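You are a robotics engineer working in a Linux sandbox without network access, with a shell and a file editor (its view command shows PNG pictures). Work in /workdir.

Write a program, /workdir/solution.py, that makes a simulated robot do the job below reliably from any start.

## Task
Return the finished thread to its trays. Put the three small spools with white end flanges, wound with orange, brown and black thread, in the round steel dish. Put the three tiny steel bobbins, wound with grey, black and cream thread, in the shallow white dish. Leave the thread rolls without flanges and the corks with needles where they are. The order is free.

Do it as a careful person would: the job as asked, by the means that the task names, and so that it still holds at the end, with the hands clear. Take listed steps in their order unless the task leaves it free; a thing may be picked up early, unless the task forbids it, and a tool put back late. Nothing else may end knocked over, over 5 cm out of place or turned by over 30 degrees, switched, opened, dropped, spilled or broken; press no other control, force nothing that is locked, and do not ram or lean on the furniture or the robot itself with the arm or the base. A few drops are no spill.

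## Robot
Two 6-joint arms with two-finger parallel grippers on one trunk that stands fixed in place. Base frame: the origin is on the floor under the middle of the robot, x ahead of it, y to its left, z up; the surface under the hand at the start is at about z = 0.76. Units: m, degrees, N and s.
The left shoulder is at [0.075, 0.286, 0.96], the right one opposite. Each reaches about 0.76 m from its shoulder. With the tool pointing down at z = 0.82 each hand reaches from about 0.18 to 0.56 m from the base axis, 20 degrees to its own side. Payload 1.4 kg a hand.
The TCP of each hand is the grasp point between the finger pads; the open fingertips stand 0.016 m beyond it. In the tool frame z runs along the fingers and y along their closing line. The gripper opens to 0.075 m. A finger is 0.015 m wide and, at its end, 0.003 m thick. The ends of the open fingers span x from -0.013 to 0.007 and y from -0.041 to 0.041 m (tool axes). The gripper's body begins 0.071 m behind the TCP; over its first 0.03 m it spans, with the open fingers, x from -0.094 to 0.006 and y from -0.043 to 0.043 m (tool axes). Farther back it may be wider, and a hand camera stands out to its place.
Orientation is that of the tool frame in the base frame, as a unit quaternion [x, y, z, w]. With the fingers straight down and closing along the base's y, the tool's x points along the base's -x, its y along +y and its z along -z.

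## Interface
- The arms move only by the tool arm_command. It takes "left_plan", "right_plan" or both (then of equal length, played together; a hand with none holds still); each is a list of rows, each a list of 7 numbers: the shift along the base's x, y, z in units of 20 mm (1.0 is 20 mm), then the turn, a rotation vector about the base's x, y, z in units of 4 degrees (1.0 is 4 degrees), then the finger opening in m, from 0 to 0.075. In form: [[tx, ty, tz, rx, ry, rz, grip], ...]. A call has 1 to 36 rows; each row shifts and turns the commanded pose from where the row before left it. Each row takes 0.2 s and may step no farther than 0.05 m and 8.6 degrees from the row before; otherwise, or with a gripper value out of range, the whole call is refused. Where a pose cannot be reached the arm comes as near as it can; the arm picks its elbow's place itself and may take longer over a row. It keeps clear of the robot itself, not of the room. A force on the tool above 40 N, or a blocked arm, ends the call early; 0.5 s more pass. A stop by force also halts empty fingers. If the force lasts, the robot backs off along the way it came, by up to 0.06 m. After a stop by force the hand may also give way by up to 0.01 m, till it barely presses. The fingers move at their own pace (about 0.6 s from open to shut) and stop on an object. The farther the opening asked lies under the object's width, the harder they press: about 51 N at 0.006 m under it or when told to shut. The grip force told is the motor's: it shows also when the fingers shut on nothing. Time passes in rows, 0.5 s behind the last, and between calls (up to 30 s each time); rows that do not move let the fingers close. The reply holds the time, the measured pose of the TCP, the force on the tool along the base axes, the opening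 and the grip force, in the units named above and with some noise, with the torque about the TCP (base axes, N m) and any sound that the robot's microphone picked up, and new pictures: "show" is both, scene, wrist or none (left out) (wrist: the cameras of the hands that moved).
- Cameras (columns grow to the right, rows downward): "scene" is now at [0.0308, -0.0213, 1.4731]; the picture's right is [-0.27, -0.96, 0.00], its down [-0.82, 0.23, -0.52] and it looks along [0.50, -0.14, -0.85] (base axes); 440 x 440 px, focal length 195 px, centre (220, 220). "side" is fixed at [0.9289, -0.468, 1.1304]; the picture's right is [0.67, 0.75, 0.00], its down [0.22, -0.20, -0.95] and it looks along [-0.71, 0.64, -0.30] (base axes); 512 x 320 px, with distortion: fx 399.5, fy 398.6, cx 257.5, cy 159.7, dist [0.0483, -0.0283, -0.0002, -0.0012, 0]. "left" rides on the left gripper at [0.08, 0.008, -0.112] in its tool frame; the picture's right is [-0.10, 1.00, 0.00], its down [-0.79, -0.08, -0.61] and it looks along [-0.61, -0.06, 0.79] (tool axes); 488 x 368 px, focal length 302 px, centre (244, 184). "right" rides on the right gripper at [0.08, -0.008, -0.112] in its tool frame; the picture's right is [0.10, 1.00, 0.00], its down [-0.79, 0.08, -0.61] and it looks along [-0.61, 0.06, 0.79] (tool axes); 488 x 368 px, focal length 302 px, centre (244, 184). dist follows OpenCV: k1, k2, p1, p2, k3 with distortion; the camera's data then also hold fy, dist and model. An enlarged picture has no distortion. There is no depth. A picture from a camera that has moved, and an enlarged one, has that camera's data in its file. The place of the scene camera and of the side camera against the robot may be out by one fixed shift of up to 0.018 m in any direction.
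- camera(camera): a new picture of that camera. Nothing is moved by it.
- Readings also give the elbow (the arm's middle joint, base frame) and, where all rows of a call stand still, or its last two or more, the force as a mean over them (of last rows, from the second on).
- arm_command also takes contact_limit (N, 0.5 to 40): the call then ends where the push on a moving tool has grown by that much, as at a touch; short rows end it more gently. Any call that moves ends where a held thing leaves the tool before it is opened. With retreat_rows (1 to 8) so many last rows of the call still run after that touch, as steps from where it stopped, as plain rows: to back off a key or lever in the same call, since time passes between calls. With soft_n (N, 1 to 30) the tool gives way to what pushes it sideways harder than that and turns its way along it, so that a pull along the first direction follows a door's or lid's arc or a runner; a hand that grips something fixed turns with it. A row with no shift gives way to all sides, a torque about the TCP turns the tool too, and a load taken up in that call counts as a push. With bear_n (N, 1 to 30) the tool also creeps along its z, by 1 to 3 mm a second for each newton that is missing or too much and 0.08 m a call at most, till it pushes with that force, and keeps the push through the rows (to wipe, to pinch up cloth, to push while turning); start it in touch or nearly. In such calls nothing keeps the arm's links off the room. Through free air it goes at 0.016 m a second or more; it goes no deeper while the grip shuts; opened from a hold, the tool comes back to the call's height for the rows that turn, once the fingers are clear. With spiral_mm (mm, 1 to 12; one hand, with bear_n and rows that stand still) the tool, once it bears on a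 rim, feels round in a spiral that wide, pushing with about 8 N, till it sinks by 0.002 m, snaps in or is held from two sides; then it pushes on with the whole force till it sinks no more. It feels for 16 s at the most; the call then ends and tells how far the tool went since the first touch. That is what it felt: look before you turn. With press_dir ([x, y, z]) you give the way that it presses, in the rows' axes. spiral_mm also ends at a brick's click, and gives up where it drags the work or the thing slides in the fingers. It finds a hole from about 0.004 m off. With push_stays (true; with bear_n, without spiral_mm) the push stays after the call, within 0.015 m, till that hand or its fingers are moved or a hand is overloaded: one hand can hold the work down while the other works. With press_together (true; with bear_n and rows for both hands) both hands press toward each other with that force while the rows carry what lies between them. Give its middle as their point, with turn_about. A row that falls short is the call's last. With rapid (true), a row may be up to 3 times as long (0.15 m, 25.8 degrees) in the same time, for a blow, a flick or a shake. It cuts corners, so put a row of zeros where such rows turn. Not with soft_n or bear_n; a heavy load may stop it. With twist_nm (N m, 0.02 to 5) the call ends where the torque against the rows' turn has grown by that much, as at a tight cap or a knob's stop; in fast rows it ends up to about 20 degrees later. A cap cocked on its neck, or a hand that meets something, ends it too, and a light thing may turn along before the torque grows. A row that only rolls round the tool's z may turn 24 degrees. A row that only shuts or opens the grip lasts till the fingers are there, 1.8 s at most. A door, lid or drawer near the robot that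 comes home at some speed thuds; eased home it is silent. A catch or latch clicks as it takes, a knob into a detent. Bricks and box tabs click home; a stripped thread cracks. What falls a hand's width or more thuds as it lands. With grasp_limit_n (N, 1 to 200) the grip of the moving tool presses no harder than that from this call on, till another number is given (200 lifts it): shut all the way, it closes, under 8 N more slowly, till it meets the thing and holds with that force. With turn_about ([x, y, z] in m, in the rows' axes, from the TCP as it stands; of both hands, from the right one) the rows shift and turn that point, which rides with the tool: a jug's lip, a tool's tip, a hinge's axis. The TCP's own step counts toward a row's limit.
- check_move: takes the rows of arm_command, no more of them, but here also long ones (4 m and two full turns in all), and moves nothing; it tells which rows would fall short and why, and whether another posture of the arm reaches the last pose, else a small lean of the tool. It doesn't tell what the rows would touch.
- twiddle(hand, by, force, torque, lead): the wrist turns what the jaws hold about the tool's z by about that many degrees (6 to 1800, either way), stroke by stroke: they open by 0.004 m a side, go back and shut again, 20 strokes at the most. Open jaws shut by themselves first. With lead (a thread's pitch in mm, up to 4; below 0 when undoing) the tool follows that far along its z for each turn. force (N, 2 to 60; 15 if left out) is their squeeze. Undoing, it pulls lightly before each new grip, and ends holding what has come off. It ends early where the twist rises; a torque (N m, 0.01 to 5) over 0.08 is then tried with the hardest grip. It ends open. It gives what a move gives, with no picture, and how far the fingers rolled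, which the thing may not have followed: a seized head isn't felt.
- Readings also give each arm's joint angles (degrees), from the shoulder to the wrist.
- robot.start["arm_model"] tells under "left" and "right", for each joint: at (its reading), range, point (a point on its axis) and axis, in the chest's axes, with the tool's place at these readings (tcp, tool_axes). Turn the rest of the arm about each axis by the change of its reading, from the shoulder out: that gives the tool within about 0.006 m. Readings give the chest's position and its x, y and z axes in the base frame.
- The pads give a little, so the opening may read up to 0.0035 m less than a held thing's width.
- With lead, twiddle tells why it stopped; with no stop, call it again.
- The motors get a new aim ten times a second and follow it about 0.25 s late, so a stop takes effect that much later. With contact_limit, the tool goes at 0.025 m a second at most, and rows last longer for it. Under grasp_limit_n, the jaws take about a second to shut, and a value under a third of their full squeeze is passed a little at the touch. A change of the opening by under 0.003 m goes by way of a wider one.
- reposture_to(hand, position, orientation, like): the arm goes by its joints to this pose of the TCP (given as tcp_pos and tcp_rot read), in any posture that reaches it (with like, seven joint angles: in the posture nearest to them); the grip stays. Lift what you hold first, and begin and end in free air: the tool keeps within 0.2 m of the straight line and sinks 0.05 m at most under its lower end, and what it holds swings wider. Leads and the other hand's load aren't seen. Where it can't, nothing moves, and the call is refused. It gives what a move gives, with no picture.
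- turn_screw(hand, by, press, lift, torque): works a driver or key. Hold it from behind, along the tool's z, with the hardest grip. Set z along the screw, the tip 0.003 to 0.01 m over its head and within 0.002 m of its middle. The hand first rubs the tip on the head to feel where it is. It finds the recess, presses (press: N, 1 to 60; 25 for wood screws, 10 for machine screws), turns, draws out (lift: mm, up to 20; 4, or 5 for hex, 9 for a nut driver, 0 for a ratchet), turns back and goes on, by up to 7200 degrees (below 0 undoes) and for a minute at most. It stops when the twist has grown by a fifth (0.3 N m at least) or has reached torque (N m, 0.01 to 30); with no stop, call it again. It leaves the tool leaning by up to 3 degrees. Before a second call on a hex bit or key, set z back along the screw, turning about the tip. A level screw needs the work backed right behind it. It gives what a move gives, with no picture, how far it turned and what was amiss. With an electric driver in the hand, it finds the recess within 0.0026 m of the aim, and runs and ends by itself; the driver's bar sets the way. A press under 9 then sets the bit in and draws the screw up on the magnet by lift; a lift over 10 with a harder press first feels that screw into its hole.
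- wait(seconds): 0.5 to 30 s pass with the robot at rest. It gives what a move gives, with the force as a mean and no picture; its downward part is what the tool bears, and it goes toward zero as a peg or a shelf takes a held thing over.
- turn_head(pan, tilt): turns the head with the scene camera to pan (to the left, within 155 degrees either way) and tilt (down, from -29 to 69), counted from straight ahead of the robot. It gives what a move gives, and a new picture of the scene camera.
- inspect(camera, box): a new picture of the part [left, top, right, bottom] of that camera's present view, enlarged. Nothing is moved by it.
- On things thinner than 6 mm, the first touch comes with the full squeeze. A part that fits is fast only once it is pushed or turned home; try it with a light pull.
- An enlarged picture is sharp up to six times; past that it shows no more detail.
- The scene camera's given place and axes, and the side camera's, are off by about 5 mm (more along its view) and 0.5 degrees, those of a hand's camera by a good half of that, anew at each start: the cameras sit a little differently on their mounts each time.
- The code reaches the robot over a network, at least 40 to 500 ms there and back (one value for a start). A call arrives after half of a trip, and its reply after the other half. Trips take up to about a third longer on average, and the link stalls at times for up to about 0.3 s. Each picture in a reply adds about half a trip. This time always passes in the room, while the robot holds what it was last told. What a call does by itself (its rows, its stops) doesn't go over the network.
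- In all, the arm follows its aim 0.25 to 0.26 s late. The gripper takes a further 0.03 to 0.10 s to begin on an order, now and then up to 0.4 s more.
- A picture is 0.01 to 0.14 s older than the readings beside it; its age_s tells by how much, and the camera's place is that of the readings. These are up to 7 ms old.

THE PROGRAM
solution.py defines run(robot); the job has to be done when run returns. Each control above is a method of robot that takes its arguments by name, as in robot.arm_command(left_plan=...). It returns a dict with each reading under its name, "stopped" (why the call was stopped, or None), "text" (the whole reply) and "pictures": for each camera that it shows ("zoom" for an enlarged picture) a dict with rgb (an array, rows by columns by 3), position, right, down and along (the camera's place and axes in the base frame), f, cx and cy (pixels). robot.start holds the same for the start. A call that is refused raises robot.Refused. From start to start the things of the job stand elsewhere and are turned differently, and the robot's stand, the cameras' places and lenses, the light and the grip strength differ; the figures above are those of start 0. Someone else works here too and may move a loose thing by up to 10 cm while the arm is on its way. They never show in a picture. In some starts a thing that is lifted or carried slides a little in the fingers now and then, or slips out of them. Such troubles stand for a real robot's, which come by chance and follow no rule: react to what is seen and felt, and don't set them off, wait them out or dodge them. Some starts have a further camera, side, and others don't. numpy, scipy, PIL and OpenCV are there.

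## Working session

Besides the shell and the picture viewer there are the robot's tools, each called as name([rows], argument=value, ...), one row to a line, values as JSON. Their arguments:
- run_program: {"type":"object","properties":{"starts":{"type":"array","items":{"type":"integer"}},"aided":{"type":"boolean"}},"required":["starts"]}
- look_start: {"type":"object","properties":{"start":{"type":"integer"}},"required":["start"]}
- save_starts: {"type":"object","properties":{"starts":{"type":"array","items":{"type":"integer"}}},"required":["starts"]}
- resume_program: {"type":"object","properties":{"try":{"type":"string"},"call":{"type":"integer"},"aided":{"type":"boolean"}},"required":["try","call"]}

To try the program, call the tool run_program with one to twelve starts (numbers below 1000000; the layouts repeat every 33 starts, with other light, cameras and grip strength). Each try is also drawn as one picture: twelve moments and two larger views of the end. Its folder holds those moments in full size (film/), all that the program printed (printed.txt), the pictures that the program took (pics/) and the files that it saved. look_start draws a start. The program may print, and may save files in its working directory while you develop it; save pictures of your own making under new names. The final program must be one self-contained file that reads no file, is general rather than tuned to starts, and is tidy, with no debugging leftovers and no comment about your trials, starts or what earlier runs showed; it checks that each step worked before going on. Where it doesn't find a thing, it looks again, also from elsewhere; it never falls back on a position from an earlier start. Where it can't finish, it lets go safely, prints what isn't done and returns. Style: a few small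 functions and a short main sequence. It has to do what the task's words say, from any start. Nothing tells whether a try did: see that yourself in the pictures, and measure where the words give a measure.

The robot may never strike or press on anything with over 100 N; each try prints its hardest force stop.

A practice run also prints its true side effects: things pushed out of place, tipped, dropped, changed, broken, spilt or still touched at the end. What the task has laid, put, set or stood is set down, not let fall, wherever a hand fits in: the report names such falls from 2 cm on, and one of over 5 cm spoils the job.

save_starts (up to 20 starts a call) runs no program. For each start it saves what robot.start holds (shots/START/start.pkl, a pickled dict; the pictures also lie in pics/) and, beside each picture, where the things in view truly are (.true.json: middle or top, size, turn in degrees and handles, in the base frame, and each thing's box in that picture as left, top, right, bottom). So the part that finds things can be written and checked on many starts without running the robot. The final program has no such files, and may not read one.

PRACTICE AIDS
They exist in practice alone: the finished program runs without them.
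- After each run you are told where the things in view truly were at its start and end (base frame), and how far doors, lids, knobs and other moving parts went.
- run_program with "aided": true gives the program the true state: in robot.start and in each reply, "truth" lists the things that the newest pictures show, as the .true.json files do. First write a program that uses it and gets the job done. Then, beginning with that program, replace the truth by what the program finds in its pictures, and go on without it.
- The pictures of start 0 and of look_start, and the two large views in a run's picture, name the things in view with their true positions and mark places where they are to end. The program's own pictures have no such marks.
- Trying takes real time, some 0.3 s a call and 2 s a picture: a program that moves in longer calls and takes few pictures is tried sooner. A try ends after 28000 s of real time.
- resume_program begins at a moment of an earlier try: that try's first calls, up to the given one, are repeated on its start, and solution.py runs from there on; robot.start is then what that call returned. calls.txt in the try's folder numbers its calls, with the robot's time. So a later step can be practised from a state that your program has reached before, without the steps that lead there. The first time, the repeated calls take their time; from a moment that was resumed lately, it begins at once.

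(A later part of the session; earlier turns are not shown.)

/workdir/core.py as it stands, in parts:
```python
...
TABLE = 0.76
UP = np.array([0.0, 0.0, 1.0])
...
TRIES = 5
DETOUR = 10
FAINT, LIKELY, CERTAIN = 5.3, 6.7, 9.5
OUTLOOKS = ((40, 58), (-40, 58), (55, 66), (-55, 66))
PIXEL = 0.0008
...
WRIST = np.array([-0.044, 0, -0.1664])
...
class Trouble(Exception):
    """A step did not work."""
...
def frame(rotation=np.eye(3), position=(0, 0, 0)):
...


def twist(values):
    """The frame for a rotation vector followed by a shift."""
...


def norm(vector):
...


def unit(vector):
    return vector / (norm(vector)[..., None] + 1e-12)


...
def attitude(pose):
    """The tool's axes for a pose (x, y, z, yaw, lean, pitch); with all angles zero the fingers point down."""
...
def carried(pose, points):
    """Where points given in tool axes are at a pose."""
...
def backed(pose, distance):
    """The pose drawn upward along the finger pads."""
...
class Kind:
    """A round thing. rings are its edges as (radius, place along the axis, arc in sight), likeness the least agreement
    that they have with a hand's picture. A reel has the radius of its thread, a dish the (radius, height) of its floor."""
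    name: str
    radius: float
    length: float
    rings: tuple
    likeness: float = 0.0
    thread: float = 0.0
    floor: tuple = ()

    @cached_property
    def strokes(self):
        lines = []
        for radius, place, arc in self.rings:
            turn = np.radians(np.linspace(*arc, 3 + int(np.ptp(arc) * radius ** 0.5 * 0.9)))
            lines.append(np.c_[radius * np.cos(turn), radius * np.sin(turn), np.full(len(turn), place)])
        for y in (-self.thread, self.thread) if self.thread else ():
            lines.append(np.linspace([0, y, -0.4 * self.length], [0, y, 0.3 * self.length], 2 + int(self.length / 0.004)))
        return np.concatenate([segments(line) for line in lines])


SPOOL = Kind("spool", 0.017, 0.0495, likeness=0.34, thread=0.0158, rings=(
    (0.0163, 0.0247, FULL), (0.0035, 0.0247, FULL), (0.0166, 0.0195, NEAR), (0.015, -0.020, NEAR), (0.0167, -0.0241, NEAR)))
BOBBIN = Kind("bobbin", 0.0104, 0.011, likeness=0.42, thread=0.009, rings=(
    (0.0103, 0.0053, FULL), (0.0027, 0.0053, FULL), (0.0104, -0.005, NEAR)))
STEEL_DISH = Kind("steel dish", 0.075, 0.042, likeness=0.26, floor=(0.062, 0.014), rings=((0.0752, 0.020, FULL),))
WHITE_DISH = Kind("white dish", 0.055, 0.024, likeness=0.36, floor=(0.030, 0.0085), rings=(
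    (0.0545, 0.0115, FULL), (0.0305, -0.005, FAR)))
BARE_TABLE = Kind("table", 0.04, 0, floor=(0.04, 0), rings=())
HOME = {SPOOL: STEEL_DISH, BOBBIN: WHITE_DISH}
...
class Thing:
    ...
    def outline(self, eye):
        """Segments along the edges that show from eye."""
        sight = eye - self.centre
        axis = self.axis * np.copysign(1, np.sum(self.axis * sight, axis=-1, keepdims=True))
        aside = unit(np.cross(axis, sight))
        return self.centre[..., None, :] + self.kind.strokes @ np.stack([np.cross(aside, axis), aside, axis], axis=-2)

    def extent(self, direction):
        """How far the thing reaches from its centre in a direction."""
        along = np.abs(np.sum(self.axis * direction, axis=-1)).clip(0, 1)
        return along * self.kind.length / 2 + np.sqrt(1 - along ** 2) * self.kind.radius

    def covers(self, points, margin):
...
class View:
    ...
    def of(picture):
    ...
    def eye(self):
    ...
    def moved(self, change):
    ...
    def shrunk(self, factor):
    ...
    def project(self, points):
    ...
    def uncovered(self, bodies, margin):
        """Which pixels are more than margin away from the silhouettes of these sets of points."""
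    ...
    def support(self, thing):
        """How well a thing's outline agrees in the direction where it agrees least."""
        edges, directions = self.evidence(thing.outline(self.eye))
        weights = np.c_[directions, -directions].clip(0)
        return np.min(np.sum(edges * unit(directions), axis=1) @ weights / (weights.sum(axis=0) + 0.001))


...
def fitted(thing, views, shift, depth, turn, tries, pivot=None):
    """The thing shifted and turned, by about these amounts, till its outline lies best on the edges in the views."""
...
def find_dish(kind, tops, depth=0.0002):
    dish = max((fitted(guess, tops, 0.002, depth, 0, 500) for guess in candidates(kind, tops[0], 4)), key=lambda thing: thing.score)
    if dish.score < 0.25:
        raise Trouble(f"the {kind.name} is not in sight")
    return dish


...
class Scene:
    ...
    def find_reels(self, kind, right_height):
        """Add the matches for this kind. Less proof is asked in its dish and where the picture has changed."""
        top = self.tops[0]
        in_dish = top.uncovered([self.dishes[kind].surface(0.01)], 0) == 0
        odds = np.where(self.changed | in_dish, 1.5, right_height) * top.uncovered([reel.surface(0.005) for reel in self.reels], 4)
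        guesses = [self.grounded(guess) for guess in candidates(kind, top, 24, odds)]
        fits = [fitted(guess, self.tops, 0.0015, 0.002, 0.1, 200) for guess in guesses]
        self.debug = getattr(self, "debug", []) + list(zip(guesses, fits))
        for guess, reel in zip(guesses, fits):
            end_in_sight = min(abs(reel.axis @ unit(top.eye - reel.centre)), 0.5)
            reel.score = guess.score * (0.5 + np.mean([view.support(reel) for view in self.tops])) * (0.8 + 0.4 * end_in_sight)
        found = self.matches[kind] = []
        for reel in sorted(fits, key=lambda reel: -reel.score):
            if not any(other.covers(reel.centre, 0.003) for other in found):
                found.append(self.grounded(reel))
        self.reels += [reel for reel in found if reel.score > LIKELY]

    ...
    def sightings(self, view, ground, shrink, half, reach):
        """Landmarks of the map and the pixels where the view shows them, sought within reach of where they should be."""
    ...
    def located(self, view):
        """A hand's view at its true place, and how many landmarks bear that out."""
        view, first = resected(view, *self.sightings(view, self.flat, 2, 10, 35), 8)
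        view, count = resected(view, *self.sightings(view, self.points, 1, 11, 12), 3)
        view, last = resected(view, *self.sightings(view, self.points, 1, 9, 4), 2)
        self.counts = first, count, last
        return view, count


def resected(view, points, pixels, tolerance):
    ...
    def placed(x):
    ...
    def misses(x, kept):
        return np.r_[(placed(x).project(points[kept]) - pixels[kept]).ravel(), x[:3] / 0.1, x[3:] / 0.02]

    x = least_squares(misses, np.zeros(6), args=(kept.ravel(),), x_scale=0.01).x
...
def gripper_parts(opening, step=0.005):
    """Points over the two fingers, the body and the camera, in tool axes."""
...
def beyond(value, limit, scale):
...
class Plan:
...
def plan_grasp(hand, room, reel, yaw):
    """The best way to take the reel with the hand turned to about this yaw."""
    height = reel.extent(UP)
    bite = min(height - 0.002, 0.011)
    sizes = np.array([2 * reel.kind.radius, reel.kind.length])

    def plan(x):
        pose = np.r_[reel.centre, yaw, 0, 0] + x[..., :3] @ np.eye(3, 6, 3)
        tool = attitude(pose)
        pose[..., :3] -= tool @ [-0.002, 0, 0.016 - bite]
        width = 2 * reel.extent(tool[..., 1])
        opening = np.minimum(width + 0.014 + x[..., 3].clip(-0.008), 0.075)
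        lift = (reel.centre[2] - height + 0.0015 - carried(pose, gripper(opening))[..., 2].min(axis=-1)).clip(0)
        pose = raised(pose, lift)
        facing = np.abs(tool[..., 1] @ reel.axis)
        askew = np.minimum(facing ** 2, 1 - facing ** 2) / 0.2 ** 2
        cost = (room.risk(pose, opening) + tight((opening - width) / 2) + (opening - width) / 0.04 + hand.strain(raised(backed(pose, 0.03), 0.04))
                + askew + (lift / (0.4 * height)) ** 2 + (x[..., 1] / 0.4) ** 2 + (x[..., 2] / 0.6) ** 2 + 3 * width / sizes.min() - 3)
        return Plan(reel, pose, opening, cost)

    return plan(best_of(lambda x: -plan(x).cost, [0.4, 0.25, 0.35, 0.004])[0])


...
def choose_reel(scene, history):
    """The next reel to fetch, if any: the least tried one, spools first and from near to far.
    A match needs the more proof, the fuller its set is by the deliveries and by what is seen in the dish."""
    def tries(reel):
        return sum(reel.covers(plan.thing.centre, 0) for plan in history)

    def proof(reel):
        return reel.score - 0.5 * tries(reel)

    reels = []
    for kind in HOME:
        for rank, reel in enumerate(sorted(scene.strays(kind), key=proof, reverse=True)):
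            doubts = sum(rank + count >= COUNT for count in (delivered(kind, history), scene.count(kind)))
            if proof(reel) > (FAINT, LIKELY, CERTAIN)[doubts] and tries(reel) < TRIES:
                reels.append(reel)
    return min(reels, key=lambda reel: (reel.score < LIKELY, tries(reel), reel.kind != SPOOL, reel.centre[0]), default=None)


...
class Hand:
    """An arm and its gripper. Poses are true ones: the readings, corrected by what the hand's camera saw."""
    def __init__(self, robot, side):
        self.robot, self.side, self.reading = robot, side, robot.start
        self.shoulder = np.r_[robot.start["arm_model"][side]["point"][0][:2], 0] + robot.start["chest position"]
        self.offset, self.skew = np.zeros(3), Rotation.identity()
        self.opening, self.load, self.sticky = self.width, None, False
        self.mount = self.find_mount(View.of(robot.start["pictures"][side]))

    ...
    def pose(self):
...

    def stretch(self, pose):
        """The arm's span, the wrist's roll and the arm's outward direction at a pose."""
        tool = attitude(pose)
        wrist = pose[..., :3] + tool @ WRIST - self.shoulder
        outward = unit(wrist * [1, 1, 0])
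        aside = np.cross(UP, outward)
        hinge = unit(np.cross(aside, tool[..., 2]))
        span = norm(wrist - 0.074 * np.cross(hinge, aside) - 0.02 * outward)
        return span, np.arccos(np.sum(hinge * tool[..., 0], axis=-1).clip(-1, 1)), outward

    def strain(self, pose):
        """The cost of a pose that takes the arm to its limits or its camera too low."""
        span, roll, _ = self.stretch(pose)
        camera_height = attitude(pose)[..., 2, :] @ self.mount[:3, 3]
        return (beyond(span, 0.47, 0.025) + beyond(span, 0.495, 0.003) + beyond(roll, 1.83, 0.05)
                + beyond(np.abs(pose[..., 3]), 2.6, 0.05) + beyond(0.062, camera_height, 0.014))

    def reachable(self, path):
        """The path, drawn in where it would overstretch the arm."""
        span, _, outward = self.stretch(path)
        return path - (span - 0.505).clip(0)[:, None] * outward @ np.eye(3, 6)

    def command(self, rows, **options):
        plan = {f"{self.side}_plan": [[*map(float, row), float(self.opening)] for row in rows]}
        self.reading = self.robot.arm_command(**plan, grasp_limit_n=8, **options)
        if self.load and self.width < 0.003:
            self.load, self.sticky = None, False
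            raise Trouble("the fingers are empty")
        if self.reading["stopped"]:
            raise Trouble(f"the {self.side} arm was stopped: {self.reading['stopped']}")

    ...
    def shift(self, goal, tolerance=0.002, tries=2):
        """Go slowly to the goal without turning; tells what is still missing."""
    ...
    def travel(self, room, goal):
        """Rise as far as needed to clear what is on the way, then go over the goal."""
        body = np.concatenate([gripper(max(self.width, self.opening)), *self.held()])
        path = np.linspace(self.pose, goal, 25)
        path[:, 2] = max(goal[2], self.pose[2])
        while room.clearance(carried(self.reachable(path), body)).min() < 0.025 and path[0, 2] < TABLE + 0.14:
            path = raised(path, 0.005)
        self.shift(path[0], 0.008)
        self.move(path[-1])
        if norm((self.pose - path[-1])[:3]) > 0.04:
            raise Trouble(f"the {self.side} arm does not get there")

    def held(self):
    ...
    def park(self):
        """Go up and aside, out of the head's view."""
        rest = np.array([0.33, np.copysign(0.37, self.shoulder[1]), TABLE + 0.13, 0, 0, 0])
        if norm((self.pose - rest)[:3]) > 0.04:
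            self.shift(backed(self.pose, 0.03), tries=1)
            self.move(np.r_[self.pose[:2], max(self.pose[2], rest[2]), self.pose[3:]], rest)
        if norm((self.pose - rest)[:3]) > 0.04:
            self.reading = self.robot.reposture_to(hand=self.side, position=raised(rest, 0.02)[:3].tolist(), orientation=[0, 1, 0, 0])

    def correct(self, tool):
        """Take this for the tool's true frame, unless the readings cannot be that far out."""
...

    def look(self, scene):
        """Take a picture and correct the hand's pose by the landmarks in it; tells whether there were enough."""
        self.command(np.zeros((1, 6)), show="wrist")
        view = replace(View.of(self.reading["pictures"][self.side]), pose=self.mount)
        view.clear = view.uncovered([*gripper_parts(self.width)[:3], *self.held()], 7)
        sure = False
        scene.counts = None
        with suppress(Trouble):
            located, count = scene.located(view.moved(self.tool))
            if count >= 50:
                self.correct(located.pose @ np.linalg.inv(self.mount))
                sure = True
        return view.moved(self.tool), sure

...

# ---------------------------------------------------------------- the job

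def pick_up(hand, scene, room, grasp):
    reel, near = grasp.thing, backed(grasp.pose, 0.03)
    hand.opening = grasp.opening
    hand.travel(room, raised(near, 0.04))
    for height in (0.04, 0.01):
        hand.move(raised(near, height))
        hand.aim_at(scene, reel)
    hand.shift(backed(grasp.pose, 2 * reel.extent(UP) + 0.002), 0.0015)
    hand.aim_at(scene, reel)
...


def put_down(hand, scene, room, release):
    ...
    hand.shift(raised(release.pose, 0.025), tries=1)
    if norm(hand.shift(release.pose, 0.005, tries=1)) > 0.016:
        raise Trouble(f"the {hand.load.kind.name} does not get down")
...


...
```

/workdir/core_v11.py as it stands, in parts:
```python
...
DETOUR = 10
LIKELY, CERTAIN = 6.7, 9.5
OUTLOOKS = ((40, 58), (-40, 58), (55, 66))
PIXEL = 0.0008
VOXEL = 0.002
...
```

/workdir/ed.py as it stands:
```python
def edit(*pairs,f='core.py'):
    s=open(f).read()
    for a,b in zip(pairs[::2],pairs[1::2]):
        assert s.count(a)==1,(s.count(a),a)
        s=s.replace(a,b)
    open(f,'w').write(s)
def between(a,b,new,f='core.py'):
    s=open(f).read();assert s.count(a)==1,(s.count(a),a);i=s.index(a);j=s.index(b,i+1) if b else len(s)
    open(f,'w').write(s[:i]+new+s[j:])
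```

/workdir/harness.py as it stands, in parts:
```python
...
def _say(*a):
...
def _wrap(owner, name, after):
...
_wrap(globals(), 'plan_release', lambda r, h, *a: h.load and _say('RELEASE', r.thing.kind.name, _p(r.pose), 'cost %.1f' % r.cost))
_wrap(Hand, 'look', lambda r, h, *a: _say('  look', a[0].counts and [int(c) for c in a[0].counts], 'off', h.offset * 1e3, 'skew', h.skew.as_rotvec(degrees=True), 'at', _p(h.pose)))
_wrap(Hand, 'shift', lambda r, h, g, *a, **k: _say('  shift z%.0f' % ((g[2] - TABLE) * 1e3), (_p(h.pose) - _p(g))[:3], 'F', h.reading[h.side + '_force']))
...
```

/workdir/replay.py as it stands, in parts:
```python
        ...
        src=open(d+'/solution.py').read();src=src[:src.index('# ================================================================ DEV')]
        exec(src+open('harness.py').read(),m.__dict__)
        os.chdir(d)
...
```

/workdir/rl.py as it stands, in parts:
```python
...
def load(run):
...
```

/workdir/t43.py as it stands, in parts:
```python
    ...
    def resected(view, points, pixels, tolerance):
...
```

```bash
cd /workdir && cat > e18.py <<'EOF'
from ed import *
edit('''FAINT, LIKELY, CERTAIN = 5.3, 6.7, 9.5
''','''LIKELY, CERTAIN = 6.7, 9.5
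LANDMARKS = 30
''')
between('''    """A round thing. rings are''','''    @cached_property
    def strokes''','''    """A round thing. rings are its edges as (radius, place along the axis, arc in sight), and a hand's picture is shrunk
    by its scales to find them. A reel has the radius of its thread, a dish the (radius, height) of its floor.
    faint is the least score of a match in the head's pictures, likeness the least in a hand's."""
    name: str
    radius: float
    length: float
    rings: tuple = ()
    scales: tuple = (1, 2, 4)
    thread: float = 0.0
    floor: tuple = ()
    faint: float = 0.25
    likeness: float = 0.26

''')
edit('likeness=0.34, thread=0.0158','scales=(2, 3), thread=0.0158, faint=7.2',
'likeness=0.42, thread=0.009','scales=(1,), thread=0.009, faint=5.3',
'likeness=0.26, floor=(0.062','floor=(0.062',
'likeness=0.36, floor=(0.030, 0.0085),','floor=(0.030, 0.0085), likeness=0.36,',
'floor=(0.04, 0), rings=())','floor=(0.04, 0))',
'if dish.score < 0.25:','if dish.score < kind.faint:',
'            if not any(other.covers(reel.centre, 0.003) for other in found):','            if reel.score > kind.faint and not any(other.covers(reel.centre, 0.003) for other in found):',
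'''        view, first = resected(view, *self.sightings(view, self.flat, 2, 10, 35), 8)
        view, count = resected(view, *self.sightings(view, self.points, 1, 11, 12), 3)
        view, last = resected(view, *self.sightings(view, self.points, 1, 9, 4), 2)
        self.counts = first, count, last
        return view, count
''','''        rough, first = resected(view, *self.sightings(view, self.flat, 2, 10, 35), 8)
        fair, count = resected(view, *self.sightings(rough, self.points, 1, 11, 12), 3)
        fine, last = resected(view, *self.sightings(fair, self.points, 1, 9, 4), 2)
        self.counts = first, count, last
        return fine, count
''',
'''        return np.r_[(placed(x).project(points[kept]) - pixels[kept]).ravel(), x[:3] / 0.1, x[3:] / 0.02]
''','''        doubt = np.tile(x / np.repeat([0.1, 0.02], 3), 2 + tolerance ** 2 // 2)
        return np.r_[(placed(x).project(points[kept]) - pixels[kept]).ravel(), doubt]
''',
'''    bite = min(height - 0.002, 0.011)
''','''    bite = np.clip(height - 0.006, 0.003, 0.011)
    lowest = reel.centre[2] - 0.3 * height - 0.7 * bite
''',
'lift = (reel.centre[2] - height + 0.0015 - carried','lift = (lowest - carried',
'''            if proof(reel) > (FAINT, LIKELY, CERTAIN)[doubts] and tries(reel) < TRIES:''',
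'''            if proof(reel) > (0, LIKELY, CERTAIN)[doubts] and tries(reel) < (TRIES if reel.score > LIKELY else 1):''',
'''        self.offset, self.skew = np.zeros(3), Rotation.identity()
''','''        self.offset, self.skew, self.landmarks = np.zeros(3), Rotation.identity(), 0
''')
between('    def stretch(self, pose):','    def command(self','''    def stretch(self, pose):
        """How much farther elbow and wrist let the arm stretch at a pose, the wrist's roll and the arm's direction."""
        tool = self.skew.inv().as_matrix() @ attitude(pose)
        wrist = pose[..., :3] - self.offset + tool @ WRIST - self.shoulder
        outward = unit(wrist * [1, 1, 0])
        aside = np.cross(UP, outward)
        hinge = unit(np.cross(aside, tool[..., 2]))
        link = np.cross(hinge, aside)
        arm = wrist - 0.074 * link - 0.02 * outward
        bend = np.arcsin(unit(arm)[..., 2]) - np.arcsin(dot(link, outward))
        slack = 0.516 * np.cos(np.maximum(bend - 0.14, 0.2)) - norm(arm)
        return slack, np.arccos(dot(hinge, tool[..., 0]).clip(-1, 1)), outward

    def strain(self, pose):
        """The cost of a pose that takes the arm to its limits or its camera too low."""
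        slack, roll, _ = self.stretch(pose)
        camera_height = attitude(pose)[..., 2, :] @ self.mount[:3, 3]
        return (beyond(0.035, slack, 0.025) + beyond(0.01, slack, 0.003) + beyond(roll, 1.83, 0.05)
                + beyond(np.abs(pose[..., 3]), 2.6, 0.05) + beyond(0.062, camera_height, 0.014))

    def reachable(self, path):
        """The path, drawn in where it would overstretch the arm."""
        slack, _, outward = self.stretch(path)
        return path + np.minimum(slack, 0)[:, None] * outward @ np.eye(3, 6)

''')
edit('''def unit(vector):''','''def dot(a, b):
    return np.sum(a * b, axis=-1)


def unit(vector):''',
'np.copysign(1, np.sum(self.axis * sight, axis=-1, keepdims=True))','np.copysign(1, dot(self.axis, sight))[..., None]',
'np.abs(np.sum(self.axis * direction, axis=-1))','np.abs(dot(self.axis, direction))',
'np.min(np.sum(edges * unit(directions), axis=1) @ weights','np.min(dot(edges, unit(directions)) @ weights',
'''        if norm((self.pose - rest)[:3]) > 0.04:
            self.shift(backed(self.pose, 0.03), tries=1)
            self.move''','''        if self.pose[2] < TABLE + 0.075:
            self.shift(backed(self.pose, 0.03), tries=1)
        if norm((self.pose - rest)[:3]) > 0.04:
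            self.move''',
'norm(hand.shift(release.pose, 0.005, tries=1)) > 0.016','norm(hand.shift(release.pose, 0.006)) > 0.016',
'''    hand.opening = grasp.opening
''','''    hand.opening, hand.landmarks = grasp.opening, 0
''')
between('    def look(self, scene):','# ---------------------------------------------------------------- the job','''    def look(self):
        """A new picture, with the camera's place in tool axes."""
        self.command(np.zeros((1, 6)), show="wrist")
        view = replace(View.of(self.reading["pictures"][self.side]), pose=self.mount)
        return replace(view, clear=view.uncovered([*gripper_parts(self.width)[:3], *self.held()], 7))

    def locate(self, scene, view):
        """Correct the hand's pose by the landmarks in a view; by much only if they are more than before."""
        with suppress(Trouble):
            located, count = scene.located(view.moved(self.tool))
            tool = located.pose @ np.linalg.inv(self.mount)
            if count >= LANDMARKS and (count > self.landmarks or norm((tool - self.tool)[:3, 3]) < 0.005):
                self.correct(tool)
                self.landmarks = max(self.landmarks, count)

    def aim_at(self, scene, thing):
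        """Make sure that the thing is where the head saw it, and correct the hand's pose by its outline."""
        if not thing.kind.rings:
            return
        view, least = self.look(), thing.kind.likeness
        if thing.kind in HOME:
            self.locate(scene, view)
            freedom = (0.003, 0.0005, 0) if self.landmarks else (0.006, 0.003, 0)
            least += 0.2 * (thing.score < LIKELY)
        else:
            freedom = 0.007, 0.006, 0.05
        views = [view.shrunk(scale).moved(self.tool) for scale in thing.kind.scales]
        seen = fitted(thing, views, *freedom, 1600, carried(self.pose, WRIST)[0])
        if seen.score < least:
            raise Trouble(f"the {thing.kind.name} is not where it was")
        self.correct(twist([*np.cross(seen.axis, thing.axis), *thing.centre]) @ frame(position=-seen.centre) @ self.tool)


''')
edit('''_wrap(Hand, 'look', lambda r, h, *a: _say('  look', a[0].counts and [int(c) for c in a[0].counts], ''','''_wrap(Hand, 'locate', lambda r, h, *a: _say('  look', [int(c) for c in a[0].__dict__.pop('counts', [])], ''',f='harness.py')
EOF
python e18.py && cat > t44.py <<'EOF'
from kp import *
import glob
R=[]
for d in sorted(glob.glob('runs/017_*')):
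    _,L=load(d.split('/')[1])
    for side in('left','right'):
        h=Hand.__new__(Hand);h.side=side;h.offset=np.zeros(3);h.skew=Rotation.identity()
        h.shoulder=np.r_[L[0][2]["arm_model"][side]["point"][0][:2],0]+L[0][2]["chest position"]
        for n,(name,kw,r) in enumerate(L):
            if name=='arm_command' and side+'_plan' in kw and isinstance(r,dict):
                h.reading=r;s=h.stretch(h.pose)[0];j=r[side+'_joint angles']
                R.append((s*1e3,j[3],j[4],'short' in r['text']))
R=np.array(R)
print(R[np.argsort(R[:,0])[:25]]);print(R[np.argsort(-R[:,2])[:25]]);print(R[R[:,3]>0])
EOF
python t44.py
```

```text
[[-23.4  83.5  87.6   1. ]
 [-22.2  81.1  87.5   1. ]
 [-22.1  80.7  87.6   1. ]
 [-21.9  76.4  87.7   0. ]
 [-21.   76.2  87.7   1. ]
 [-20.7  77.   87.5   0. ]
 [-20.4  73.9  87.7   1. ]
 [-18.9  77.5  87.1   0. ]
 [-18.8  73.8  87.5   1. ]
 [-17.7  81.7  86.7   0. ]
 [-17.3  80.7  86.6   0. ]
 [-17.1  80.2  86.7   0. ]
 [-15.8  84.   86.2   0. ]
 [-15.2  80.4  86.3   0. ]
 [-14.4  85.3  86.    0. ]
 [-14.4  81.2  86.1   0. ]
 [-14.4  82.   86.1   0. ]
 [-14.   85.8  85.8   0. ]
 [-13.1  85.4  85.7   0. ]
 [-11.6  46.6  87.7   1. ]
 [-10.8  41.1  88.3   0. ]
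 [-10.6  89.   85.1   0. ]
 [-10.3  17.1  69.1   0. ]
 [-10.2  46.9  87.5   1. ]
 [-10.   16.7  76.4   1. ]]
[[ -8.5  23.8  89.1   1. ]
 [ -7.9  25.   88.3   1. ]
 [-10.8  41.1  88.3   0. ]
 [ -6.1  30.   87.8   1. ]
 [ -7.3  26.4  87.7   1. ]
 [-21.   76.2  87.7   1. ]
 [-11.6  46.6  87.7   1. ]
 [ -7.   26.8  87.7   1. ]
 [-21.9  76.4  87.7   0. ]
 [-20.4  73.9  87.7   1. ]
 [-23.4  83.5  87.6   1. ]
 [-22.1  80.7  87.6   1. ]
 [ -5.6  29.1  87.5   1. ]
 [-20.7  77.   87.5   0. ]
 [-10.2  46.9  87.5   1. ]
 [-18.8  73.8  87.5   1. ]
 [-22.2  81.1  87.5   1. ]
 [ -5.6  31.4  87.5   1. ]
 [ -6.4  28.4  87.4   1. ]
 [ -7.4  26.7  87.3   1. ]
 [ -5.9  32.2  87.3   1. ]
 [-18.9  77.5  87.1   0. ]
 [ -5.7  33.5  87.    1. ]
 [-17.7  81.7  86.7   0. ]
 [-17.1  80.2  86.7   0. ]]
[[-21.   76.2  87.7   1. ]
 [-10.   17.7  52.5   1. ]
 [-11.6  46.6  87.7   1. ]
 [-10.2  46.9  87.5   1. ]
 [-10.   16.7  76.4   1. ]
 [-22.1  80.7  87.6   1. ]
 [-23.4  83.5  87.6   1. ]
 [ -8.5  23.8  89.1   1. ]
 [ -7.4  26.7  87.3   1. ]
 [ -5.6  29.1  87.5   1. ]
 [ -5.6  31.4  87.5   1. ]
 [-20.4  73.9  87.7   1. ]
 [106.   93.   56.2   1. ]
 [-22.2  81.1  87.5   1. ]
 [ -7.3  26.4  87.7   1. ]
 [ -7.9  25.   88.3   1. ]
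 [ -7.   26.8  87.7   1. ]
 [ -6.4  28.4  87.4   1. ]
 [ -6.1  30.   87.8   1. ]
 [ -5.9  32.2  87.3   1. ]
 [ -5.7  33.5  87.    1. ]
 [-18.8  73.8  87.5   1. ]]
```

```bash
cd /workdir && cat > e19.py <<'EOF'
from ed import *
between('    def aim_at(self, scene, thing):','# ---------------------------------------------------------------- the job','''    def align(self, thing, view):
        """Make sure that the thing is where the head saw it, and correct the hand's pose by its outline."""
        freedom, least = (0.007, 0.006, 0.05), thing.kind.likeness
        if thing.kind in HOME:
            freedom = (0.003, 0.0005, 0) if self.landmarks else (0.006, 0.003, 0)
            least += 0.2 * (thing.score < LIKELY)
        views = [view.shrunk(scale).moved(self.tool) for scale in thing.kind.scales]
        seen = fitted(thing, views, *freedom, 1600, carried(self.pose, WRIST)[0])
        if seen.score < least:
            raise Trouble(f"the {thing.kind.name} is not where it was")
        self.correct(twist([*np.cross(seen.axis, thing.axis), *thing.centre]) @ frame(position=-seen.centre) @ self.tool)

    def aim_at(self, scene, thing):
        view = self.look()
        if thing.kind not in HOME.values():
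            self.locate(scene, view)
        if thing.kind != BARE_TABLE:
            self.align(thing, view)


''')
edit('''    hand.opening, hand.landmarks = grasp.opening, 0
''','''    hand.opening = grasp.opening
''','''        self.shift(path[0], 0.008)
''','''        self.landmarks = 0
        self.shift(path[0], 0.008)
''')
EOF
python e19.py && cat core.py harness.py > solution.py && python -c "import solution"
```

```text
(no output)
```

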